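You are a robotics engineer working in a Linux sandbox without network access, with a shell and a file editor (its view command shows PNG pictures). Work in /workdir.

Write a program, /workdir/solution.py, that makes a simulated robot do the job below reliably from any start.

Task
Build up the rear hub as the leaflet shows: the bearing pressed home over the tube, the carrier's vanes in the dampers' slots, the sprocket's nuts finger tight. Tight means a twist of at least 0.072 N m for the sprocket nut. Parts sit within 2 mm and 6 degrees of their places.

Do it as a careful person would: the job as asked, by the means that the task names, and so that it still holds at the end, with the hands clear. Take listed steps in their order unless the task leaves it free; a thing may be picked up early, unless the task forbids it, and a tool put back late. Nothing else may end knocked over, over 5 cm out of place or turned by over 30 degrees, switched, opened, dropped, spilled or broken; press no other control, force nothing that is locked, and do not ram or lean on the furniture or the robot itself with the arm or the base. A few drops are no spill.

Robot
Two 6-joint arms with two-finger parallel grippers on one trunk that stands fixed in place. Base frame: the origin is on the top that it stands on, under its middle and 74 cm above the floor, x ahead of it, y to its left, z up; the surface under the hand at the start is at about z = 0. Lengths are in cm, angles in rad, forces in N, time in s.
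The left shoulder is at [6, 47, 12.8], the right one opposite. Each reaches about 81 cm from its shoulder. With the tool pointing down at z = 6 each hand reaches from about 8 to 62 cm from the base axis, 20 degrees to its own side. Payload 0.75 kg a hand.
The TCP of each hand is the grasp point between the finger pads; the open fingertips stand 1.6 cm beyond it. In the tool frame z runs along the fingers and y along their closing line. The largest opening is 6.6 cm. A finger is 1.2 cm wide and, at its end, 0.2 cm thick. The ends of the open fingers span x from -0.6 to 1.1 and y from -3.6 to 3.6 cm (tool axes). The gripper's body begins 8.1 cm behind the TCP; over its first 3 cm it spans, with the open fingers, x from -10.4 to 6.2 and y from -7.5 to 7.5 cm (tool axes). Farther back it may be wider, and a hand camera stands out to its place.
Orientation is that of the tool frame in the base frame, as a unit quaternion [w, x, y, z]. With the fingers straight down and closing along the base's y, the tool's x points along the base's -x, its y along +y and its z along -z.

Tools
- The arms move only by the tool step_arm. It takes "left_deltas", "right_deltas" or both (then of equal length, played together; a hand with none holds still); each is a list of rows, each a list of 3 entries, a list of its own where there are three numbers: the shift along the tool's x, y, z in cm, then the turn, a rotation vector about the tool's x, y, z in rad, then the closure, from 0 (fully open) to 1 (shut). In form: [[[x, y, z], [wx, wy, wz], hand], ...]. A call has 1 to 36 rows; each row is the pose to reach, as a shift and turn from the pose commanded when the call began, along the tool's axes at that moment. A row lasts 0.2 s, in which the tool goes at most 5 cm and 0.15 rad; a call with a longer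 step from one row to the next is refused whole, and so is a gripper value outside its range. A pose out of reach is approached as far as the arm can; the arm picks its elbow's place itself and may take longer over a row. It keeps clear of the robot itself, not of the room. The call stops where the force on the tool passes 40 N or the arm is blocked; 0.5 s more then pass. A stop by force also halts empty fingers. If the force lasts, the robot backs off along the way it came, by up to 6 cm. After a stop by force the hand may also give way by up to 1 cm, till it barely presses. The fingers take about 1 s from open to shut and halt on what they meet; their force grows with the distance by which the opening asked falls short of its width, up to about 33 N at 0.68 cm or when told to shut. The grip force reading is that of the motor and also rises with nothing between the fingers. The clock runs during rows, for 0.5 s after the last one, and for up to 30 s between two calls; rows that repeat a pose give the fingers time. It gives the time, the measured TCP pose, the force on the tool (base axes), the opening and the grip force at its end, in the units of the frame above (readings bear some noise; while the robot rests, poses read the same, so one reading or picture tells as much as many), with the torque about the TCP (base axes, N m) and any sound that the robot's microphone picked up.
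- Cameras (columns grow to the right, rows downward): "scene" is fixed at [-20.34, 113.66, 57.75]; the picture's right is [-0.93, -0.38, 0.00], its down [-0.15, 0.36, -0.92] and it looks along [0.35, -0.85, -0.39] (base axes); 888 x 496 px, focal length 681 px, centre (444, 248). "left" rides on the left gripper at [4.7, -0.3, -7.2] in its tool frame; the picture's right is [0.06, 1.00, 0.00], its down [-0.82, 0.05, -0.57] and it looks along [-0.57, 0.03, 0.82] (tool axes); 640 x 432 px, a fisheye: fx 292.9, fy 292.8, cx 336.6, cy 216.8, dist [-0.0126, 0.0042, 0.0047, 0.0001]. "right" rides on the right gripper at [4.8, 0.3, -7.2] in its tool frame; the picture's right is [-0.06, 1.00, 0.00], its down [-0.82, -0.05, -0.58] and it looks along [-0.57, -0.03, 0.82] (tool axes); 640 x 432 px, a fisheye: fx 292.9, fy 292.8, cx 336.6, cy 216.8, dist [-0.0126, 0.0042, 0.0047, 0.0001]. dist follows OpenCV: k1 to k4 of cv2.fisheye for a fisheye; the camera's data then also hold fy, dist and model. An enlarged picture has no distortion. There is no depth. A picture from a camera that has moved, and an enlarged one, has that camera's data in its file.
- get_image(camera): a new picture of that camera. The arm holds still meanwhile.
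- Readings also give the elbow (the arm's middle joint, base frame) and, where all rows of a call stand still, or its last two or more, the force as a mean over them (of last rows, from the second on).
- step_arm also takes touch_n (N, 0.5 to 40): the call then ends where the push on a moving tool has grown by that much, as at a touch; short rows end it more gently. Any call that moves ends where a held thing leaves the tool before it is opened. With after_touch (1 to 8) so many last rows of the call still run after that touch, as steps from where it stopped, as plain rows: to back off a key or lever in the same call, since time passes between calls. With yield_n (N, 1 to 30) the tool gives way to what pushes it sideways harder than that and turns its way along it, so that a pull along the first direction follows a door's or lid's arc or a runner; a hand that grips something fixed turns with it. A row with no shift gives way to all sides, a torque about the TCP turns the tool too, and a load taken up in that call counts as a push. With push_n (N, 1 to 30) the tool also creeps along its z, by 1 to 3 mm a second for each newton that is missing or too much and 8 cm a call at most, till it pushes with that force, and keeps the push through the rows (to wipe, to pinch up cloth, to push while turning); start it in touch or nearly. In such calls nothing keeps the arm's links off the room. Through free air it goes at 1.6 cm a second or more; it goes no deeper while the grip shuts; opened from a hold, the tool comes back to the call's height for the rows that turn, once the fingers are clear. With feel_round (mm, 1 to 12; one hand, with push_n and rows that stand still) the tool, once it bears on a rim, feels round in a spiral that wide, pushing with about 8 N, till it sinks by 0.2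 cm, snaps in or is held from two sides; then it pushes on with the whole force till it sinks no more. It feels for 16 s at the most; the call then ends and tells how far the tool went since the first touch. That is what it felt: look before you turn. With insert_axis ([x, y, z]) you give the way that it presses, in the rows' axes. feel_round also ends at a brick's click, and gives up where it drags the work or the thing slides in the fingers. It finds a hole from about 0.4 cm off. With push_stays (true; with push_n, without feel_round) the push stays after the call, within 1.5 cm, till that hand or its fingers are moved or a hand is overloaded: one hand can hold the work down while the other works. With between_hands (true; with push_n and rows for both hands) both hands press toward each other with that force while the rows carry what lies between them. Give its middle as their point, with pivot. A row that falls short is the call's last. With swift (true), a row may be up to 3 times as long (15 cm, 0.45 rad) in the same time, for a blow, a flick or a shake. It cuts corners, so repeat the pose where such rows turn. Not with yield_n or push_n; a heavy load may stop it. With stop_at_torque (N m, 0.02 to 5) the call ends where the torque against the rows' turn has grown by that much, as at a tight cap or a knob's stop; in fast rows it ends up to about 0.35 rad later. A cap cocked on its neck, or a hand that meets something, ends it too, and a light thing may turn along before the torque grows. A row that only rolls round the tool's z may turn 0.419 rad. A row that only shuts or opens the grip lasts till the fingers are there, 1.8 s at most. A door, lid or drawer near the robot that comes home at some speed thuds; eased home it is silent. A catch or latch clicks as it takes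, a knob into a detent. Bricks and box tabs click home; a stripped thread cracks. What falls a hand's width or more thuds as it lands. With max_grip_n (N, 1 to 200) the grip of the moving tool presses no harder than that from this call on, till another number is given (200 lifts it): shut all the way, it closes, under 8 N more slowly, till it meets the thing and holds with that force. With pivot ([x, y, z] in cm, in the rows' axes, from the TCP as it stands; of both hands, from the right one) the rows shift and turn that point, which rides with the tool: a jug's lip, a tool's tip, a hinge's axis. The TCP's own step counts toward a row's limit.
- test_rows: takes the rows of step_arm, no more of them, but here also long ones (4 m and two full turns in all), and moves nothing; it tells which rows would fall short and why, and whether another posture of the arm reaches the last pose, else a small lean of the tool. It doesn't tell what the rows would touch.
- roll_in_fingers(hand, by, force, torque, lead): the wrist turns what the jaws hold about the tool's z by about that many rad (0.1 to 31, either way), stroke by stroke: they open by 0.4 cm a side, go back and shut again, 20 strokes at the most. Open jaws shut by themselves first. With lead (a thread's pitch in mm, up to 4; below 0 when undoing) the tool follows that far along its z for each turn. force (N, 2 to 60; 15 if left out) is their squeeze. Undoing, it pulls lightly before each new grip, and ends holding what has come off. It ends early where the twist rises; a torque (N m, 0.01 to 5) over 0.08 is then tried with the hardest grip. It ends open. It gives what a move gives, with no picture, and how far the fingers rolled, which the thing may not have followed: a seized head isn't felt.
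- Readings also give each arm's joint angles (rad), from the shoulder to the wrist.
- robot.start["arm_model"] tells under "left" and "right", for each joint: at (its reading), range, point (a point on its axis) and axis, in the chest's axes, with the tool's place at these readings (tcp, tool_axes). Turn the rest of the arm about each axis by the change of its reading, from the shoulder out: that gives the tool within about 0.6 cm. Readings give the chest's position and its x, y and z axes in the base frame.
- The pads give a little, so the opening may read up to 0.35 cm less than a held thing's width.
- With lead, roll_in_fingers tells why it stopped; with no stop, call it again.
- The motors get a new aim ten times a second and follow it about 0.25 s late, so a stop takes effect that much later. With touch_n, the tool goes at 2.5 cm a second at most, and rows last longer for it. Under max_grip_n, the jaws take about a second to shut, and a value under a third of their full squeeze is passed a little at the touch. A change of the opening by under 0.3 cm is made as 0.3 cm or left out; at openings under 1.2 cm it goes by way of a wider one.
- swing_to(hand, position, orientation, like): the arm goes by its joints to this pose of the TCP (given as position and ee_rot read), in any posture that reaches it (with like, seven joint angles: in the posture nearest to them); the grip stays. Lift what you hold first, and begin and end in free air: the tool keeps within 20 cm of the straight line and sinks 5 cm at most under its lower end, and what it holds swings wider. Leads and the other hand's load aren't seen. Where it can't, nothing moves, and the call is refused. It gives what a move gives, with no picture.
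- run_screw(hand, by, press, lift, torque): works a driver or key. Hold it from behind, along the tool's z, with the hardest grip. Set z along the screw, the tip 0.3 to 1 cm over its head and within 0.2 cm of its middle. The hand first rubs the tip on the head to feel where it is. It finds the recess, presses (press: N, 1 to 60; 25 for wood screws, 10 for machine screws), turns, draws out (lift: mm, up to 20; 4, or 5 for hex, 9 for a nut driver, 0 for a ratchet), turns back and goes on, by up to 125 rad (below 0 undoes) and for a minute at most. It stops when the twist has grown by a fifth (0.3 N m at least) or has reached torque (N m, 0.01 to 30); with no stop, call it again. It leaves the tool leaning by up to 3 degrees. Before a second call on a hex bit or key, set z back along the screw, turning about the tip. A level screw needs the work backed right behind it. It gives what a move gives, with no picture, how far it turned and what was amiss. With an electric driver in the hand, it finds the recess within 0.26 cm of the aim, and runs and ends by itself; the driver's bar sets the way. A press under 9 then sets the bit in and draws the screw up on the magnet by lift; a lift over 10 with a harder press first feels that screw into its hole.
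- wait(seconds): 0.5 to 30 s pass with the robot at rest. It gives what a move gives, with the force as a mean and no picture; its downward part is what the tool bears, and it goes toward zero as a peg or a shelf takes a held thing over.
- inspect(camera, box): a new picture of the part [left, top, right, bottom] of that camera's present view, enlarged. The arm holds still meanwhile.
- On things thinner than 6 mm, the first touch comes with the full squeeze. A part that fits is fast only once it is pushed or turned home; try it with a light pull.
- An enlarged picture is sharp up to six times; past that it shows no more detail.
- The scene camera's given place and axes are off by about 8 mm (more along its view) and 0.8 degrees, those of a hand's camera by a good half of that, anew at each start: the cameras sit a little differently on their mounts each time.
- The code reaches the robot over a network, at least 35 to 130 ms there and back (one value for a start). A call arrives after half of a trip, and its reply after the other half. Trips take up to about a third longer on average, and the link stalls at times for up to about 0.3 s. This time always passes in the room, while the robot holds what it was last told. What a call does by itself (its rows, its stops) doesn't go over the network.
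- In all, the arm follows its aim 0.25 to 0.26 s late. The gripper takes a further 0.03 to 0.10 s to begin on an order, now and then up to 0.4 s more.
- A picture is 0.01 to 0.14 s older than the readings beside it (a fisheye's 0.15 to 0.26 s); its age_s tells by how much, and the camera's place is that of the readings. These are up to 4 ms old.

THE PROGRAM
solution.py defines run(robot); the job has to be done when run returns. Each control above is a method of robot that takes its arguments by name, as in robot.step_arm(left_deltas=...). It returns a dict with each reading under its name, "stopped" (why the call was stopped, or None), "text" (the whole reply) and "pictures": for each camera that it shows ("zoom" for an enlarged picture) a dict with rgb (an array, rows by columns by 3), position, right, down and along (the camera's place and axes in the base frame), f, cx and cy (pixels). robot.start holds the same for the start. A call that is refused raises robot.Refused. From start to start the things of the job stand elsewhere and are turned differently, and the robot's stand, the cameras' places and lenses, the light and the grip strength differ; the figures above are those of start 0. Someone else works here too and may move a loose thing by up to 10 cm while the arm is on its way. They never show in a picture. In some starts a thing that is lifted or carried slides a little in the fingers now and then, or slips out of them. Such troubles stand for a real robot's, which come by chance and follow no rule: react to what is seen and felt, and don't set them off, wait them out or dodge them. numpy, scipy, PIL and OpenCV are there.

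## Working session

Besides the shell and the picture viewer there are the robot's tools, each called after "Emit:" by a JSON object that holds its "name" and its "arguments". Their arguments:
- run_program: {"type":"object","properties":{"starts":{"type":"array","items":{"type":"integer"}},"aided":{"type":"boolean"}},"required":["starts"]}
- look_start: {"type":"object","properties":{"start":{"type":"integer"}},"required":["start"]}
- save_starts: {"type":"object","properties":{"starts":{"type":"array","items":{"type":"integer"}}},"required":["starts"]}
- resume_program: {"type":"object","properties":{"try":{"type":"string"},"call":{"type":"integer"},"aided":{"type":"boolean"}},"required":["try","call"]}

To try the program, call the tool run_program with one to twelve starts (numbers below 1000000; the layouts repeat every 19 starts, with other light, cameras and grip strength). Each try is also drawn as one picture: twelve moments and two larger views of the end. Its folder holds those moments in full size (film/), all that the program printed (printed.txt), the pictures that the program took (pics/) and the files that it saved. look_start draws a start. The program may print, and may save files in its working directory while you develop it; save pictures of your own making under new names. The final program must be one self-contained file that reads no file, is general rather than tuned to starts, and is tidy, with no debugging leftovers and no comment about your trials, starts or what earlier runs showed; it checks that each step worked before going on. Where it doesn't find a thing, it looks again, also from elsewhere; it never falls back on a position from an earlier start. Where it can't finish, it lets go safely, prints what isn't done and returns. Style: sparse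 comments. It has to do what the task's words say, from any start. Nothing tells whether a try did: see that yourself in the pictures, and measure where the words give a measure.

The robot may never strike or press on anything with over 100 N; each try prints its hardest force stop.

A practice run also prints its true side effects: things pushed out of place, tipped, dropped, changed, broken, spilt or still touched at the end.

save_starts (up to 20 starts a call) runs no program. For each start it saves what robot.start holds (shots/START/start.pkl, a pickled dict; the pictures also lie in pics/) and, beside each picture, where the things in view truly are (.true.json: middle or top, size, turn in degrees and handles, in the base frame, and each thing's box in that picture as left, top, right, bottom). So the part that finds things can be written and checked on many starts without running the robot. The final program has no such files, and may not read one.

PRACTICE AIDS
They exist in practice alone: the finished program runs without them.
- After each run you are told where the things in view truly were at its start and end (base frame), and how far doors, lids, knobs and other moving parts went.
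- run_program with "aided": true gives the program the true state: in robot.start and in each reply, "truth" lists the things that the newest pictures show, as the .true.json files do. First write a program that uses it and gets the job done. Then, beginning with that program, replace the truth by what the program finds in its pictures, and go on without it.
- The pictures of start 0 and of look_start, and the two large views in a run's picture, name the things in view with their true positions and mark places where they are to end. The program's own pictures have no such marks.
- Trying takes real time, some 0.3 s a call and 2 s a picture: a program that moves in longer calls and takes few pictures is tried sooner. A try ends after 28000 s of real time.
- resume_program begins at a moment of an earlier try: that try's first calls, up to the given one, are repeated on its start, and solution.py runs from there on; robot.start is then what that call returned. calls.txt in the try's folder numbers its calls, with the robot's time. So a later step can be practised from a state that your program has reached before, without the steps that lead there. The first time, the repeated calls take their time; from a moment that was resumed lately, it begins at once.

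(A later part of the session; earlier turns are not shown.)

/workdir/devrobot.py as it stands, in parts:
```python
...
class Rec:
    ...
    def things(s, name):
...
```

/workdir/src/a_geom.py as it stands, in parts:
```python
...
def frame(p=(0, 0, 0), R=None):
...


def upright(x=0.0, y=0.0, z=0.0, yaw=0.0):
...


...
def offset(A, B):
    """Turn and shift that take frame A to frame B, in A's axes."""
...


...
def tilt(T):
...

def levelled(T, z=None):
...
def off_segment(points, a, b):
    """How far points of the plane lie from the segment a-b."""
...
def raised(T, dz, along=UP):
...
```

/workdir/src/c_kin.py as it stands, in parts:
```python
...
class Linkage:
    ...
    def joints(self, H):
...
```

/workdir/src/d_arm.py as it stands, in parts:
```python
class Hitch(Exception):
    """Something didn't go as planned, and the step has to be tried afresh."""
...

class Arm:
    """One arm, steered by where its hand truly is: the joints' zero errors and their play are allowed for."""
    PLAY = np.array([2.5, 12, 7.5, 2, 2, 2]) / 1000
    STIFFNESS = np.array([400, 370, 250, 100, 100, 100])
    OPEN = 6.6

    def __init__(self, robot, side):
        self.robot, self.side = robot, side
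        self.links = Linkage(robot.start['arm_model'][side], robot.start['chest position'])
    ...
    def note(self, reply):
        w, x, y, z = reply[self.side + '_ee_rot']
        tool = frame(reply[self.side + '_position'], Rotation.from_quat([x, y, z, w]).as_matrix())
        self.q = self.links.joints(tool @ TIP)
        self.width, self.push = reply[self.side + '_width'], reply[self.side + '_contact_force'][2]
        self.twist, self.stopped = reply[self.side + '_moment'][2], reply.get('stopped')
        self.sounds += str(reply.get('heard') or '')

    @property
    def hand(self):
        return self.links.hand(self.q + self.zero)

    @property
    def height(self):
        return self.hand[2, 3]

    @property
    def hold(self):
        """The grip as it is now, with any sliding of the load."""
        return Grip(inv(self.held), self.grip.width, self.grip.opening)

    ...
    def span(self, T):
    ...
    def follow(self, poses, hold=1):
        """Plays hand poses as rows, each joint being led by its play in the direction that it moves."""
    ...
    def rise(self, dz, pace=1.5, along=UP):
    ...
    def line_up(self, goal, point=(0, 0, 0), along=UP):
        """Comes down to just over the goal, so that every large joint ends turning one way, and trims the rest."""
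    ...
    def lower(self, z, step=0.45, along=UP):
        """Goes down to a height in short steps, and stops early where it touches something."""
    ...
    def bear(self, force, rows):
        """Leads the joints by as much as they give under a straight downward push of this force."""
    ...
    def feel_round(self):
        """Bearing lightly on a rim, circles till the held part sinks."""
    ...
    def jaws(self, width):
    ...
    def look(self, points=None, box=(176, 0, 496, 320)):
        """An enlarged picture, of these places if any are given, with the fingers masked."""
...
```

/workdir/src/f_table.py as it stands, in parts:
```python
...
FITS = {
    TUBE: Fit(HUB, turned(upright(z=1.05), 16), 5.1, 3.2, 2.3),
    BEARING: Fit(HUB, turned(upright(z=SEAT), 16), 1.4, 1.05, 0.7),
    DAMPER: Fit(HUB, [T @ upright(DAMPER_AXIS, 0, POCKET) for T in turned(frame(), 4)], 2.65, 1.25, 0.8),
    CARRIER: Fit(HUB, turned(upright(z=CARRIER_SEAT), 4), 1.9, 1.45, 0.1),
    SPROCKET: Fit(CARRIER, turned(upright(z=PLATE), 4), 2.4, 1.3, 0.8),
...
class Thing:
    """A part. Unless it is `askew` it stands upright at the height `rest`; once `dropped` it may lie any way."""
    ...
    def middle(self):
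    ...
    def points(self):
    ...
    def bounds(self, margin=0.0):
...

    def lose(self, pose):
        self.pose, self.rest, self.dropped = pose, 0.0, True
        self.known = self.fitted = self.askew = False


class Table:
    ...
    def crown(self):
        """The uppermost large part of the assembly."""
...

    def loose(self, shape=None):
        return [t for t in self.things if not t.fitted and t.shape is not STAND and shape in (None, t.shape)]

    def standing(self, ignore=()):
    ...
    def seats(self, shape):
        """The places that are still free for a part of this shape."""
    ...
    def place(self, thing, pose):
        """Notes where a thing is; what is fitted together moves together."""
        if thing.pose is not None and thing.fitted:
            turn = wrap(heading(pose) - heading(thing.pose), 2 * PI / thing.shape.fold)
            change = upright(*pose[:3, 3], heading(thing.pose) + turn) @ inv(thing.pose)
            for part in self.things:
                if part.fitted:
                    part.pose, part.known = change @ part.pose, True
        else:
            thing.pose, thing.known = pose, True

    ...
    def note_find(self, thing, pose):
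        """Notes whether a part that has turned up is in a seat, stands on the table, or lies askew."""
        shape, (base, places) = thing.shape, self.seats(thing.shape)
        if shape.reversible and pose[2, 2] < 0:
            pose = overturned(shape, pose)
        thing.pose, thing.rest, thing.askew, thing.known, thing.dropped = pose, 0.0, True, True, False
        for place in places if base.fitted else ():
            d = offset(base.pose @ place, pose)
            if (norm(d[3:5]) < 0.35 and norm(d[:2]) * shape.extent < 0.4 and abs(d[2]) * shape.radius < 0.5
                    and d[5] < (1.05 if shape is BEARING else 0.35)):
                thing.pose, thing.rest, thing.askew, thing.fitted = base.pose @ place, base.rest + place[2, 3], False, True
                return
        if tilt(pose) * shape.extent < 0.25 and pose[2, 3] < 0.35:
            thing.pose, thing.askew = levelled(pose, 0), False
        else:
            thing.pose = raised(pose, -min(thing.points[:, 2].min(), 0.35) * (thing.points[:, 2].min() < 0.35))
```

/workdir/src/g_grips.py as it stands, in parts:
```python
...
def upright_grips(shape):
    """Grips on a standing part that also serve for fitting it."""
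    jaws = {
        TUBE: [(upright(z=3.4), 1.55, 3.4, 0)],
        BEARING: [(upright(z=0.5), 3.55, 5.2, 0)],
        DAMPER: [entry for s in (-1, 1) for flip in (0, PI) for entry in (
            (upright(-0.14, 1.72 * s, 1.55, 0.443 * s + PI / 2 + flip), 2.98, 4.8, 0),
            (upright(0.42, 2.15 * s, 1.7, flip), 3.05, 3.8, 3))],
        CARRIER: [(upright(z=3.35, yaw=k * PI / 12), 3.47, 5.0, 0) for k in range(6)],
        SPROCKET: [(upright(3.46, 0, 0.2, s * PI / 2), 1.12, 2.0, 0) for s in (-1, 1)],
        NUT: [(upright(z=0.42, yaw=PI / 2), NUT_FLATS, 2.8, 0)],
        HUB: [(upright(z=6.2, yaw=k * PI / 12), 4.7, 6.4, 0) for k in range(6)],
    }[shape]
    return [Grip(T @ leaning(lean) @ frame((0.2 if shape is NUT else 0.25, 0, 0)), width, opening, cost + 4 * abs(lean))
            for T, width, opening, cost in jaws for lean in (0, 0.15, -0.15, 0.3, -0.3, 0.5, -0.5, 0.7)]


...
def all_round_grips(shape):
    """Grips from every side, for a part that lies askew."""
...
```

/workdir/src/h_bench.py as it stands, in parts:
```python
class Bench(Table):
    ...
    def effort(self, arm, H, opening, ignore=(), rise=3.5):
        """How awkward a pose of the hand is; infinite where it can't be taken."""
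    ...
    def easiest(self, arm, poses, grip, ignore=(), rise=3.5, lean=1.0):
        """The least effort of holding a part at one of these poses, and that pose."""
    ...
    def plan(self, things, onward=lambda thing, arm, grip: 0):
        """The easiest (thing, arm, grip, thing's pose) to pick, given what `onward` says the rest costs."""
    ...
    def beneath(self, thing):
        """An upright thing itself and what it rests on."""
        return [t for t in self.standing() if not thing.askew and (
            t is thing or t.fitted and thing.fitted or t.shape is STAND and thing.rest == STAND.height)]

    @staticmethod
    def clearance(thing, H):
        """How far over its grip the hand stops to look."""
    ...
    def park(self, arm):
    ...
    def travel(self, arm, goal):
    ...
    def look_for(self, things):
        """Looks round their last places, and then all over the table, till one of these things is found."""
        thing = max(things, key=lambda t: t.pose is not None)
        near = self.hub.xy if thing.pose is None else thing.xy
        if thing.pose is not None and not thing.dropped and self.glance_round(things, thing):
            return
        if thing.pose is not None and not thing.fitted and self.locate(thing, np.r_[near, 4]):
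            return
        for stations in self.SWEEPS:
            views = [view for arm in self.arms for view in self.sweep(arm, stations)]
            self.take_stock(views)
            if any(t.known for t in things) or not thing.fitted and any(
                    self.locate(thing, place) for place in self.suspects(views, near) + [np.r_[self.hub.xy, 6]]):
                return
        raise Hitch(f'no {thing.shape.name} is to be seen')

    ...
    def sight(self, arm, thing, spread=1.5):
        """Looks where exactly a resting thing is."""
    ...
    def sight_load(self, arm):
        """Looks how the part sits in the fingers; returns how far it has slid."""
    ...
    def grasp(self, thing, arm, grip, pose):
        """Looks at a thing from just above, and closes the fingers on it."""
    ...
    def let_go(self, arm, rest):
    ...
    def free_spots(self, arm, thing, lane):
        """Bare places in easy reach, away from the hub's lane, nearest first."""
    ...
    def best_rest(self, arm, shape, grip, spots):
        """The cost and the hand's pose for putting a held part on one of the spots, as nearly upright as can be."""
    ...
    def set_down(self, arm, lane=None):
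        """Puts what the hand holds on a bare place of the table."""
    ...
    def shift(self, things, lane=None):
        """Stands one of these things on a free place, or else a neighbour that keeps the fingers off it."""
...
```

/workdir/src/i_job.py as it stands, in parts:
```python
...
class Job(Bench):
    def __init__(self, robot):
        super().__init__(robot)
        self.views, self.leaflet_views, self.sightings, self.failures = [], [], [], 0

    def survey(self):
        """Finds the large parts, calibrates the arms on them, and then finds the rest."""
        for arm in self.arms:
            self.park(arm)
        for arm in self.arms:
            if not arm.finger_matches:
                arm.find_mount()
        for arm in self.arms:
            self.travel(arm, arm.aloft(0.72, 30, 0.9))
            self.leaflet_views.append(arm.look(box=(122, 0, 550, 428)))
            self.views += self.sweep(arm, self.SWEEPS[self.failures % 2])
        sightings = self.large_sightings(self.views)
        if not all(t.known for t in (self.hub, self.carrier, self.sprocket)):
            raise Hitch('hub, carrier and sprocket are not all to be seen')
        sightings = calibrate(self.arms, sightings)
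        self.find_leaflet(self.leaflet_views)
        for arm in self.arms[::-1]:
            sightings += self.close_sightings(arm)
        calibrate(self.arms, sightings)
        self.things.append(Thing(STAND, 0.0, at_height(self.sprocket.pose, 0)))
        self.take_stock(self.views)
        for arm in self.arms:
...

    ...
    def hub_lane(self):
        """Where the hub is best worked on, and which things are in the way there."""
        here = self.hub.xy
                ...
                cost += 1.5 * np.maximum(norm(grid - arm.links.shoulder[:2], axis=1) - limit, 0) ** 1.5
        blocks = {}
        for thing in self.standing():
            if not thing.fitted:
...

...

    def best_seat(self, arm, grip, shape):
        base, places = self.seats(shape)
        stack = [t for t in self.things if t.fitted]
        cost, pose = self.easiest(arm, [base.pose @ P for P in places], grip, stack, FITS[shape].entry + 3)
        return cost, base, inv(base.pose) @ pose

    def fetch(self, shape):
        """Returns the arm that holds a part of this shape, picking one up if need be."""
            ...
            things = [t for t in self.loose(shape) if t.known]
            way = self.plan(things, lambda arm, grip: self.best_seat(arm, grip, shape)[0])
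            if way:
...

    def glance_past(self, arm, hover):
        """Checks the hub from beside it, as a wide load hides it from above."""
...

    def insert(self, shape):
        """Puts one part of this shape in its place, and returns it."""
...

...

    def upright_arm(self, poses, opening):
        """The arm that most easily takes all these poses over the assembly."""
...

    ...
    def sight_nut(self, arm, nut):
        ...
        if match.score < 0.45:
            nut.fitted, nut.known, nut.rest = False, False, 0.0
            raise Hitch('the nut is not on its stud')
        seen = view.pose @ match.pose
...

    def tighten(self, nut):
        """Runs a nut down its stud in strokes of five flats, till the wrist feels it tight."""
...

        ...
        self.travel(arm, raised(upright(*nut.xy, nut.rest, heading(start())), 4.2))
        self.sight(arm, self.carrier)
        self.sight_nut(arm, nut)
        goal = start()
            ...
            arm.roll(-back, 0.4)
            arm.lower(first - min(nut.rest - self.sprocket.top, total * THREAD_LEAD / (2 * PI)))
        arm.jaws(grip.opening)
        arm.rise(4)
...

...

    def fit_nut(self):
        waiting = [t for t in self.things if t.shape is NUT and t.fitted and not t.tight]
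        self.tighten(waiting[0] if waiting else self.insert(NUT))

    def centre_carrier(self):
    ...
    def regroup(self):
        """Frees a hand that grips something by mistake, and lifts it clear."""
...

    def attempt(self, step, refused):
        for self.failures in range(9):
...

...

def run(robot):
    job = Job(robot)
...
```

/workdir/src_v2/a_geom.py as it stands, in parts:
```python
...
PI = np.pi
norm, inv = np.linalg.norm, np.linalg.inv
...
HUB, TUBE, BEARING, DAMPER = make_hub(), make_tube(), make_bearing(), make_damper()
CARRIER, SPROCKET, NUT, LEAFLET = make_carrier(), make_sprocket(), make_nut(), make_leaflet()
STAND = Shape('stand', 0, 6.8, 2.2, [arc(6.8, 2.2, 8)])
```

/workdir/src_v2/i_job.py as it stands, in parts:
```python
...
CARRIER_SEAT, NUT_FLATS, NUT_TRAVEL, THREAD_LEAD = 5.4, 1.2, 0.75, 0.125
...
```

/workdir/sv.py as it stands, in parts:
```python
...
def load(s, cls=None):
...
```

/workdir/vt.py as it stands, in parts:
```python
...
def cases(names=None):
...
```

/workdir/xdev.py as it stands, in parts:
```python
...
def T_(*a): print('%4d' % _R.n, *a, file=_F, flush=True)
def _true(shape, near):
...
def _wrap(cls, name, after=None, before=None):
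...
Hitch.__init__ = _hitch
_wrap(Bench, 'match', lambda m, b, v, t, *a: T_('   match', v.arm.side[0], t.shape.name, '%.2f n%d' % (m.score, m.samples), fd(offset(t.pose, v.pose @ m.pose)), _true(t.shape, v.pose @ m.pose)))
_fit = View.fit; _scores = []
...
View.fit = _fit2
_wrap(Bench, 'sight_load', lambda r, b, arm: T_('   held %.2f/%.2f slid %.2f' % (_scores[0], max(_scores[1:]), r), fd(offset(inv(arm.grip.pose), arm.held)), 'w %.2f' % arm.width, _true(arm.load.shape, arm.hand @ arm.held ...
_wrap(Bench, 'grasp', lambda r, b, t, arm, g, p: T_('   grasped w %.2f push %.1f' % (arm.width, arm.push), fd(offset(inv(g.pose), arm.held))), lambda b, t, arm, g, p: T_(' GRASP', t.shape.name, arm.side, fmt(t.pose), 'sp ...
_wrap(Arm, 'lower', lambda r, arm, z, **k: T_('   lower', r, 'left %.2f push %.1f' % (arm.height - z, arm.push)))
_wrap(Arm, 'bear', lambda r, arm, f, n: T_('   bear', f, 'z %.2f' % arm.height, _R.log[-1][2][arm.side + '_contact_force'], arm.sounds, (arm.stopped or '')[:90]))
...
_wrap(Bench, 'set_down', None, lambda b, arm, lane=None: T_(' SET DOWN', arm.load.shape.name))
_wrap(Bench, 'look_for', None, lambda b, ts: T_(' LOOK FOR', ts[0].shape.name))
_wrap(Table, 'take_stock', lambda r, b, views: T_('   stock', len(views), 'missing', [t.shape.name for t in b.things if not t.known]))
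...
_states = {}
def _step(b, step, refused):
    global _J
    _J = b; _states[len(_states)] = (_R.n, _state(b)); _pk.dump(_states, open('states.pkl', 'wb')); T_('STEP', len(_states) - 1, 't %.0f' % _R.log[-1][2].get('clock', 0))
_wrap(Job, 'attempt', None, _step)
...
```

```bash
cd /workdir && python3 - <<'E'
s=open('src/g_grips.py').read()
s=s.replace("HUB: [(upright(z=6.2, yaw=k * PI / 12), 4.7, 6.4, 0) for k in range(6)],","HUB: [(upright(z=6.2, yaw=k * PI / 12), 4.7, 6.4, 0) for k in range(6)]\n        + [(upright(6.1, 0, 5.1, s * PI / 2), 0.55, 2.2, 3) for s in (-1, 1)],")
open('src/g_grips.py','w').write(s)
s=open('src/h_bench.py').read()
s=s.replace('''        return [t for t in self.standing() if not thing.askew and (
            t is thing or t.fitted and thing.fitted or t.shape is STAND and thing.rest == STAND.height)]
''','''        return [] if thing.askew else [thing] + [t for t in self.things if t.shape is STAND and thing.rest == STAND.height]
''')
s=s.replace("raise Hitch(f'no {thing.shape.name} is to be seen')","raise Missing(f'no {thing.shape.name} is to be seen')")
open('src/h_bench.py','w').write(s)
s=open('src/d_arm.py').read()
s=s.replace('''class Arm:''','''class Missing(Hitch):
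    """A search of the whole table has not found a part."""


class Arm:''',1)
open('src/d_arm.py','w').write(s)

s=open('src/i_job.py').read()
a=s.index('        blocks = {}\n'); b=s.index('    def best_seat(')
s=s[:a]+'''        movable = {}
        for thing in self.standing():
            if not thing.fitted:
                touching = HUB.radius + thing.shape.radius
                room = 6 if thing.askew else {NUT: 5.2, TUBE: 2.5, BEARING: 2.5, DAMPER: 1.5}.get(thing.shape, 1.0)
                blocks = ((off_segment(thing.xy, here, grid) < min(touching + 1.2, norm(thing.xy - here) - 0.1))
                          | (norm(grid - thing.xy, axis=1) < touching + room))
                if thing.shape in (STAND, SPROCKET) or thing.askew or blocks[0] and not self.plan([thing]):
                    cost += 100 * blocks
                else:
                    cost += (6 if thing.shape is CARRIER else 2.5) * blocks
                    movable[thing] = blocks
        best = cost.argmin()
        return (here, grid[best]), [t for t, blocks in movable.items() if blocks[best]]

    def settle_hub(self):
        """Slides the hub, which is too heavy to lift, to where the arms that have parts for it reach it well."""
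        thing = self.carrier if self.carrier.fitted else self.hub
        for _ in range(8):
            if not self.crown.known:
                self.look_for([self.crown])
            lane, blockers = self.hub_lane()
            move = frame((*lane[1] - lane[0], 0))
            way = norm(move[:3, 3]) > 1.5 and self.plan(
                [thing], lambda _, arm, grip: 0.1 * max(arm.span(move @ thing.pose), arm.span(thing.pose)))
            if not (way or blockers):
                return
            self.empty_hands(lane)
            if blockers:
                self.shift(blockers, lane)
            else:
                self.slide(move, *way)

    def empty_hands(self, lane=None):
        for arm in self.arms:
            if arm.load:
                self.set_down(arm, lane)

    def slide(self, move, thing, arm, grip, pose):
        self.grasp(thing, arm, grip, pose)
        goal, held = move @ arm.hand, inv(arm.hand) @ thing.pose
        try:
            for _ in range(2):
                H, rest = arm.hand, (goal - arm.hand)[:3, 3]
                if norm(rest[:2]) > 0.5:
                    arm.follow(frame(rest * t) @ H for t in np.linspace(0, 1, int(norm(rest) / 0.7) + 2)[1:])
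        finally:
            self.place(thing, levelled(arm.hand @ held, thing.rest))
        arm.bear(0, 2)
        arm.jaws(grip.opening)
        arm.rise(self.clearance(thing, arm.hand))
        self.sight(arm, self.crown, 2.0)

    def recover(self):
        """Stands what has been dropped upright on the table again, unless it fell into its place."""
        for _ in range(16):
            strays = [t for t in self.loose() if t.dropped or t.askew]
            if not strays:
                return
            self.empty_hands()
            stray = min(strays, key=lambda t: t.known)
            if not self.crown.known:
                self.look_for([self.crown])
            if not stray.known:
                self.look_for([stray])
            elif stray.askew:
                if not self.plan([stray]) and stray.points[:, 2].min() < 1:
                    self.settle_hub()
                self.shift([stray])
        raise Hitch('a dropped part cannot be stood upright')

'''+s[b:]
s=s.replace('''            for arm in self.arms:
                if arm.load and arm.load.shape is shape and self.failures % 3 < 2 \\
                        and self.best_seat(arm, arm.grip, shape)[0] < np.inf:
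                    return arm
                if arm.load:
                    self.set_down(arm)
''','''            for arm in self.arms:
                if (arm.load and arm.load.shape is shape and self.failures % 3 < 2
                        and self.best_seat(arm, arm.hold, shape)[0] < np.inf):
                    return arm
            self.empty_hands()
            self.recover()
''')
s=s.replace("self.plan(things, lambda arm, grip: self.best_seat(arm, grip, shape)[0])","self.plan(things, lambda _, arm, grip: self.best_seat(arm, grip, shape)[0])")
a=s.index('    def insert('); b=s.index('    def upright_arm(')
s=s[:a]+'''    def insert(self, shape, count=1):
        """Puts a part of this shape in its place, unless that many are in already."""
        self.recover()
        if sum(t.fitted for t in self.things if t.shape is shape) >= count:
            return
        if not self.crown.known or shape is TUBE or self.failures:
            self.settle_hub()
        fit, arm = FITS[shape], self.fetch(shape)
        thing = arm.load
        _, base, place = self.best_seat(arm, arm.hold, shape)

        def goal(dz):
            return raised(base.pose @ place @ inv(arm.held), dz)
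        if shape is CARRIER:
            self.glance_past(arm, goal(fit.entry + 3))
        self.travel(arm, goal(fit.entry + 3))
        self.sight_load(arm)
        if shape is not CARRIER:
            self.sight(arm, self.crown)
        for _ in range(3):
            if self.effort(arm, goal(fit.entry), arm.width, self.stack) == np.inf:
                raise Hitch(f'the {shape.name} cannot be put in from this grip')
            arm.line_up(goal(fit.entry), arm.held[:3, 3])
            if self.sight_load(arm) < 0.08:
                break
        arm.lower(goal(fit.lowest)[2, 3], 0.35 if shape in (NUT, BEARING) else 0.5)
        if arm.height > goal(fit.inside)[2, 3]:
            arm.feel_round()
        if arm.height > goal(fit.inside)[2, 3]:
            arm.rise(fit.entry + 1)
            raise Hitch(f'the {shape.name} does not go in')
        self.let_go(arm, 0.0)
        thing.seat(base, place)
        if shape is not NUT:
            self.check_seat(arm, thing)

    def check_seat(self, arm, thing):
        """Looks whether a part that has been let go lies level and right down in its seat."""
        view, rest = arm.look(thing.bounds(1.0)), thing.rest
        thing.rest += 0.5 * (thing.shape is BEARING)
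        match = self.match(view, thing, 0.4, (0.02, 0.02, 0.05 if thing.shape.fold else 0.01, 0.2, 0.2, 0.4))
        seen, thing.rest = view.pose @ match.pose, rest
        if match.score < 0.4 or not thing.seated(seen, thing.pose):
            thing.lose(seen)
            raise Hitch(f'the {thing.shape.name} is not in its seat')

'''+s[b:]
s=s.replace('''        stack = [t for t in self.things if t.fitted]
        cost, pose = self.easiest(arm, [base.pose @ P for P in places], grip, stack, FITS[shape].entry + 3)
        return cost, base, inv(base.pose) @ pose''','''        cost, pose = self.easiest(arm, [base.pose @ P for P in places], grip, self.stack, FITS[shape].entry + 3)
        return cost, base, places[0] if pose is None else inv(base.pose) @ pose''')
s=s.replace('''        stack = [t for t in self.things if t.fitted]
        costs = [max(self.effort(arm, H, opening, stack)''','''        costs = [max(self.effort(arm, H, opening, self.stack)''')
s=s.replace("            nut.fitted, nut.known, nut.rest = False, False, 0.0\n","            nut.lose(nut.pose)\n")
s=s.replace("        self.sight(arm, self.carrier)\n        self.sight_nut","        self.sight(arm, self.sprocket)\n        self.sight_nut")
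s=s.replace('''            arm.lower(first - min(nut.rest - self.sprocket.top, total * THREAD_LEAD / (2 * PI)))
''','''            height = first - min(nut.rest - self.sprocket.top, total * THREAD_LEAD / (2 * PI))
            if arm.height < height - 0.1:
                arm.rise(height - arm.height)
            arm.lower(height)
''')
s=s.replace('''    def fit_nut(self):
        waiting = [t for t in self.things if t.shape is NUT and t.fitted and not t.tight]
        self.tighten(waiting[0] if waiting else self.insert(NUT))
''','''    def fit_nut(self, count):
        self.insert(NUT, count)
        self.tighten(next(t for t in self.stack if t.shape is NUT and not t.tight))
''')
a=s.index('    def attempt('); b=s.index('def run(')
s=s[:a]+'''    def attempt(self, step, *arguments):
        """Tries a step till it works; returns what hindered it if it never does."""
        hitches = []
        while len(hitches) < 14 and sum(isinstance(hitch, Missing) for hitch in hitches) < 2:
            self.failures = len(hitches)
            try:
                if hitches:
                    self.regroup()
                step(*arguments)
                return None
            except (Hitch, self.refused) as hitch:
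                hitches.append(hitch)
        return hitches[-1]

    def stand_down(self):
        self.regroup()
        self.empty_hands()
        for arm in self.arms:
            self.park(arm)


def run(robot):
    job = Job(robot)
    steps = [('finding the parts', job.survey), ('tube', job.insert, TUBE), ('bearing', job.insert, BEARING),
             ('pressing the bearing', job.press_bearing), *((f'damper {n}', job.insert, DAMPER, n) for n in range(1, 5)),
             ('carrier', job.insert, CARRIER), ('sprocket', job.insert, SPROCKET),
             *((f'nut {n}', job.fit_nut, n) for n in range(1, 5)), ('centring the carrier', job.centre_carrier)]
    for k, (_, *step) in enumerate(steps):
        reason = job.attempt(*step)
        if reason:
            print(f'Not done: {", ".join(name for name, *_ in steps[k:])} ({reason})')
            break
    job.attempt(job.stand_down)
'''
s=s.replace("        self.views, self.leaflet_views, self.sightings, self.failures = [], [], [], 0","        self.views, self.leaflet_views, self.failures, self.refused = [], [], 0, robot.Refused")
open('src/i_job.py','w').write(s)

s=open('src/f_table.py').read()
s=s.replace('''    def lose(self, pose):''','''    def seated(self, pose, seat):
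        """Whether a pose counts as being in a seat; the bearing stands proud of its own till it is pressed."""
        d = offset(seat, pose)
        return (norm(d[3:5]) < 0.45 and norm(d[:2]) * self.shape.extent < 0.4 and abs(d[2]) * self.shape.radius < 0.5
                and d[5] < (1.05 if self.shape is BEARING else 0.35))

    def seat(self, base, place):
        self.pose, self.rest = base.pose @ place, base.rest + place[2, 3]
        self.known = self.fitted = True
        self.askew = self.dropped = False

    def lose(self, pose):''')
a=s.index("        for place in places if base.fitted else ():"); b=s.index("        if tilt(pose) * shape.extent < 0.25")
s=s[:a]+'''        seats = [place for place in places if base.fitted and thing.seated(pose, base.pose @ place)]
        if seats:
            thing.seat(base, seats[0])
        el'''+s[b+8:]
s=s.replace('''    def loose(self''','''    @property
    def stack(self):
        return [t for t in self.things if t.fitted]

    def loose(self''')
s=s.replace('''            for part in self.things:
                if part.fitted:
                    part.pose, part.known = change @ part.pose, True
''','''            for part in self.stack:
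                part.pose, part.known = change @ part.pose, True
''')
open('src/f_table.py','w').write(s)

s=open('xdev.py').read()
s=s.replace("lambda r, arm, z, **k: T_('   lower', r,","lambda r, arm, z, *a, **k: T_('   lower',")
s=s.replace("def _step(b, step, refused):","def _step(b, step, *a):").replace("T_('STEP', len(_states) - 1,","T_('STEP', len(_states) - 1, step.__name__, [getattr(x, 'name', x) for x in a],")
s=s.replace("_wrap(Bench, 'look_for'","""_wrap(Table, 'identify', lambda r, b, sh, views, c, spread, *a: T_('   identify', sh.name, len(views), c.round(1), '%.1f -> %.2f' % (spread, r[0]), r[1] is not None and (fmt(r[1]), _true(sh, r[1] @ frame(sh.middle)))))
_wrap(Table, 'note_find', lambda r, b, t, p: T_('   FIND', t.shape.name, 'askew' * t.askew, 'fitted' * t.fitted, fmt(t.pose)))
_wrap(Bench, 'let_go', None, lambda b, arm, rest: T_('   let go', fmt(arm.hand @ arm.held), 'hand tilt %.0f' % np.degrees(tilt(arm.hand))))
_wrap(Bench, 'look_for'""")
s=s.replace("_true(t.shape, v.pose @ m.pose)","_true(t.shape, v.pose @ m.pose @ frame(t.shape.middle))").replace("_true(arm.load.shape, arm.hand @ arm.held)","_true(arm.load.shape, arm.hand @ arm.held @ frame(arm.load.shape.middle))")
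s=s.replace("'span %.0f cost %.1f q5 %.1f' % (arm.span(t.pose), g.cost, arm.links.joints(p @ g.pose)[5])","'span %.0f cost %.1f q5 %.1f w %.2f/%.1f tilt %.0f' % (arm.span(t.pose), g.cost, arm.links.joints(p @ g.pose)[5], g.width, g.opening, np.degrees(tilt(p @ g.pose)))")
open('xdev.py','w').write(s)
E
cat > pl.py <<'E'
from ev import *
def bench(n):
    st=pickle.load(open('runs/029_start%d/log.pkl'%n,'rb'))[0][2]
    st['pictures']={c:dict(p,rgb=np.zeros((432,640,3),np.uint8)) for c,p in st['pictures'].items()}
    class R: start=st; Refused=Exception
    return Job(R)
def run(i):
    n,k,s,e,tb,T,p=CASES[i]; b=bench(n); b.things=tb.things; b.hub=tb.things[0]; b.leaflet=e['leaflet']
    b.carrier=next((t for t in b.things if t.shape is CARRIER),Thing(CARRIER)); b.sprocket=next(t for t in b.things if t.shape is SPROCKET)
    if s is CARRIER: b.things=[t for t in b.things if t.shape is not CARRIER]
    b.things=[t for t in b.things if not t.askew or k==0]
    th=Thing(s,0,T); b.things.append(th); b.note_find(th,T); t=time.time()
    head='%s %d:%d t%.0f z%.1f'%(s.name[:4],n,k,np.degrees(tilt(th.pose)),th.middle[2])
    if not th.askew: return head+(' fitted' if th.fitted else ' upright')
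    spots=cache(lambda thing,arm: b.free_spots(arm,thing,None)[:40:12])
    way=b.plan([th],lambda thing,arm,grip: b.best_rest(arm,s,grip,spots(thing,arm))[0])
    if not way: return head+' NO WAY %.0fs'%(time.time()-t)
    _,arm,g,P=way; c,H=b.best_rest(arm,s,g,spots(th,arm)); R=H@inv(g.pose)
    return head+' %s w%.2f/%.1f gcost %.1f eff %.1f handtilt %.0f -> %.0f residual %.0f  %.0fs'%(arm.side,g.width,g.opening,g.cost,b.effort(arm,P@g.pose,g.opening),np.degrees(tilt(P@g.pose)),np.degrees(tilt(H)),np.degrees(tilt(R)),time.time()-t)
if __name__=='__main__':
    import multiprocessing as mp
    t=time.time(); print([(s.name,len(all_round_grips(s))) for s in (TUBE,BEARING,DAMPER,CARRIER,SPROCKET,NUT)],time.time()-t)
    CASES=list(cases(sys.argv[1:]))
    print('\n'.join(sorted(mp.Pool(2).map(run,range(len(CASES)),1))))
E
time python3 pl.py
```

```text
[('tube', 1152), ('bearing', 576), ('damper', 1530), ('carrier', 957), ('sprocket', 494), ('nut', 1151)] 1.2053143978118896
bear 240:2 t53 z6.9 right w3.55/4.9 gcost 1.4 eff 4.8 handtilt 15 -> 37 residual 8  3s
bear 241:4 t0 z0.6 upright
bear 242:2 t1 z9.0 right w3.55/4.9 gcost 0.0 eff 1.1 handtilt 1 -> 0 residual 0  1s
bear 243:2 t41 z6.2 right w3.55/4.9 gcost 1.4 eff 5.6 handtilt 5 -> 37 residual 8  2s
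bear 246:2 t0 z6.6 right w3.55/4.9 gcost 1.4 eff 1.9 handtilt 0 -> 0 residual 0  2s
bear 250:2 t1 z6.6 left w3.55/4.9 gcost 1.4 eff 1.5 handtilt 1 -> 0 residual 0  2s
bear 257:2 t31 z5.9 left w3.55/4.9 gcost 1.4 eff 3.9 handtilt 10 -> 30 residual 0  2s
carr 241:5 t51 z6.0 right w3.47/4.9 gcost 1.4 eff 1.1 handtilt 24 -> 30 residual 0  1s
carr 242:4 t66 z6.5 right w3.47/4.9 gcost 1.4 eff 2.0 handtilt 27 -> 45 residual 0  1s
carr 246:6 t51 z6.0 right w3.47/4.9 gcost 1.4 eff 1.9 handtilt 22 -> 30 residual 0  1s
carr 257:6 t33 z4.9 right w3.47/4.9 gcost 1.4 eff 0.9 handtilt 3 -> 30 residual 0  1s
damp 240:1 t156 z7.2 right w2.98/4.4 gcost 1.4 eff 2.7 handtilt 28 -> 74 residual 61  1s
damp 240:3 t180 z3.6 right w2.98/4.4 gcost 1.4 eff 4.3 handtilt 15 -> 74 residual 91  1s
damp 240:5 t30 z10.0 right w2.98/4.4 gcost 0.0 eff 1.6 handtilt 2 -> 30 residual 0  0s
damp 241:0 t2 z8.2 right w2.98/4.4 gcost 0.7 eff 1.5 handtilt 2 -> 0 residual 0  0s
damp 241:2 t90 z1.9 left w2.30/3.7 gcost 1.0 eff 3.5 handtilt 1 -> 49 residual 41  0s
damp 242:1 t2 z7.3 right w2.98/4.4 gcost 1.4 eff 3.5 handtilt 2 -> 0 residual 0  0s
damp 243:1 t15 z7.5 right w2.98/4.4 gcost 0.0 eff 1.6 handtilt 15 -> 0 residual 0  0s
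damp 243:3 t91 z1.9 right w2.30/3.7 gcost 2.0 eff 4.1 handtilt 30 -> 54 residual 36  1s
damp 244:0 t15 z8.0 right w2.98/4.4 gcost 0.0 eff 1.9 handtilt 15 -> 0 residual 0  0s
damp 245:3 t40 z10.1 right w2.98/4.4 gcost 0.7 eff 2.7 handtilt 36 -> 37 residual 8  0s
damp 245:4 t2 z9.3 left w2.98/4.4 gcost 0.7 eff 1.5 handtilt 2 -> 0 residual 0  0s
damp 246:1 t15 z7.8 right w2.98/4.4 gcost 0.0 eff 1.4 handtilt 1 -> 15 residual 0  0s
damp 246:3 t91 z1.9 left w2.30/3.7 gcost 1.0 eff 2.1 handtilt 1 -> 49 residual 41  2s
damp 246:5 t8 z7.5 right w2.98/4.4 gcost 0.0 eff 1.6 handtilt 8 -> 0 residual 0  0s
damp 248:3 t0 z1.2 upright
damp 250:1 t14 z7.9 right w2.98/4.4 gcost 0.0 eff 1.7 handtilt 14 -> 0 residual 0  0s
damp 250:3 t0 z1.2 upright
damp 257:1 t1 z7.2 left w2.98/4.4 gcost 0.0 eff 1.7 handtilt 1 -> 0 residual 0  0s
damp 257:5 t10 z1.5 right w3.05/3.8 gcost 4.3 eff 6.9 handtilt 25 -> 15 residual 0  0s
nut 240:4 t0 z0.5 upright
nut 241:3 t172 z0.6 left w1.20/2.6 gcost 1.4 eff 5.4 handtilt 43 -> 37 residual 98  3s
nut 242:3 t0 z0.5 upright
nut 243:4 t97 z0.8 right w1.20/2.6 gcost 0.7 eff 3.1 handtilt 24 -> 49 residual 26  4s
nut 244:3 t97 z0.8 left w1.20/2.6 gcost 0.7 eff 3.6 handtilt 22 -> 49 residual 26  10s
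nut 245:0 t86 z8.4 right w0.95/1.8 gcost 4.3 eff 7.7 handtilt 4 -> 43 residual 47  2s
nut 245:1 t28 z8.4 left w1.20/2.6 gcost 1.4 eff 8.5 handtilt 13 -> 15 residual 0  2s
nut 245:2 t0 z8.8 left w1.20/2.6 gcost 1.4 eff 3.2 handtilt 0 -> 0 residual 0  2s
nut 245:5 t1 z8.8 right w1.20/2.6 gcost 1.4 eff 3.6 handtilt 1 -> 0 residual 0  2s
nut 246:4 t91 z0.8 left w1.20/2.6 gcost 0.7 eff 4.8 handtilt 31 -> 49 residual 11  7s
nut 248:0 t1 z8.6 left w1.20/2.6 gcost 1.4 eff 4.0 handtilt 1 -> 0 residual 0  2s
nut 248:1 t90 z8.2 left w1.20/2.0 gcost 2.3 eff 8.5 handtilt 30 -> 49 residual 11  2s
nut 248:2 t11 z8.8 left w1.20/2.6 gcost 1.4 eff 4.8 handtilt 11 -> 0 residual 0  3s
nut 257:4 t0 z0.5 upright
tube 240:0 t0 z7.1 right w1.55/3.0 gcost 0.0 eff 1.6 handtilt 0 -> 0 residual 0  4s
tube 241:1 t89 z0.9 right w1.55/3.0 gcost 1.4 eff 4.6 handtilt 24 -> 63 residual 168  6s
tube 242:0 t1 z9.5 right w1.55/3.0 gcost 0.0 eff 1.5 handtilt 1 -> 0 residual 0  3s
tube 243:0 t89 z0.9 left w1.55/3.0 gcost 0.0 eff 2.2 handtilt 16 -> 63 residual 168  3s
tube 244:1 t88 z0.9 left w1.55/3.0 gcost 0.7 eff 3.5 handtilt 31 -> 49 residual 11  5s
tube 246:0 t63 z6.5 right w1.55/3.0 gcost 1.4 eff 1.9 handtilt 3 -> 49 residual 11  4s
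tube 250:0 t2 z6.9 right w1.55/3.0 gcost 0.0 eff 1.7 handtilt 2 -> 0 residual 0  4s
tube 257:0 t63 z6.4 left w1.55/3.0 gcost 1.4 eff 2.3 handtilt 3 -> 49 residual 11  5s
real	0m50.587s
user	1m36.042s
sys	0m0.814s
```

```bash
cd /workdir && ls && wc -l src/*.py && cat mk.sh
```

```text
__pycache__
c1.py
c2.py
c3.py
c4.py
c5.py
dd.py
dev.py
devrobot.py
drops.py
ev.py
f1.py
f2.py
f3.py
f4.py
f5.py
f6.py
f7.py
gt.py
gt240.pkl
gt241.pkl
gt242.pkl
gt243.pkl
gt244.pkl
gt245.pkl
gt246.pkl
gt248.pkl
gt250.pkl
gt257.pkl
gv.py
hp.py
lay.py
lg.py
loc.py
lv.py
m1.py
m2.py
m3.py
meas.py
mk.sh
mont.py
pic.py
pics
pl.py
runs
s1.py
s2.py
s3.py
s4.py
s5.py
s6.py
s7.py
shots
solution.py
src
src_old
src_v2
start0
sv.py
t1.py
t2.py
t3.py
t4.py
t5.py
tmp
vt.py
x1.py
x10.py
x11.py
x2.py
x2a.py
x3.py
x4.py
x4a.py
x5.py
x6.py
x7.py
x8.py
x9.py
xdev.py
xlib.py
  333 src/a_geom.py
  206 src/b_view.py
   77 src/c_kin.py
  205 src/d_arm.py
   37 src/e_cal.py
  284 src/f_table.py
   72 src/g_grips.py
  325 src/h_bench.py
  365 src/i_job.py
 1904 total
#!/bin/bash
# mk.sh extra...  builds solution.py from src + extras
cd /workdir; cat src/[a-y]_*.py "$@" > solution.py; python3 -m py_compile solution.py
```

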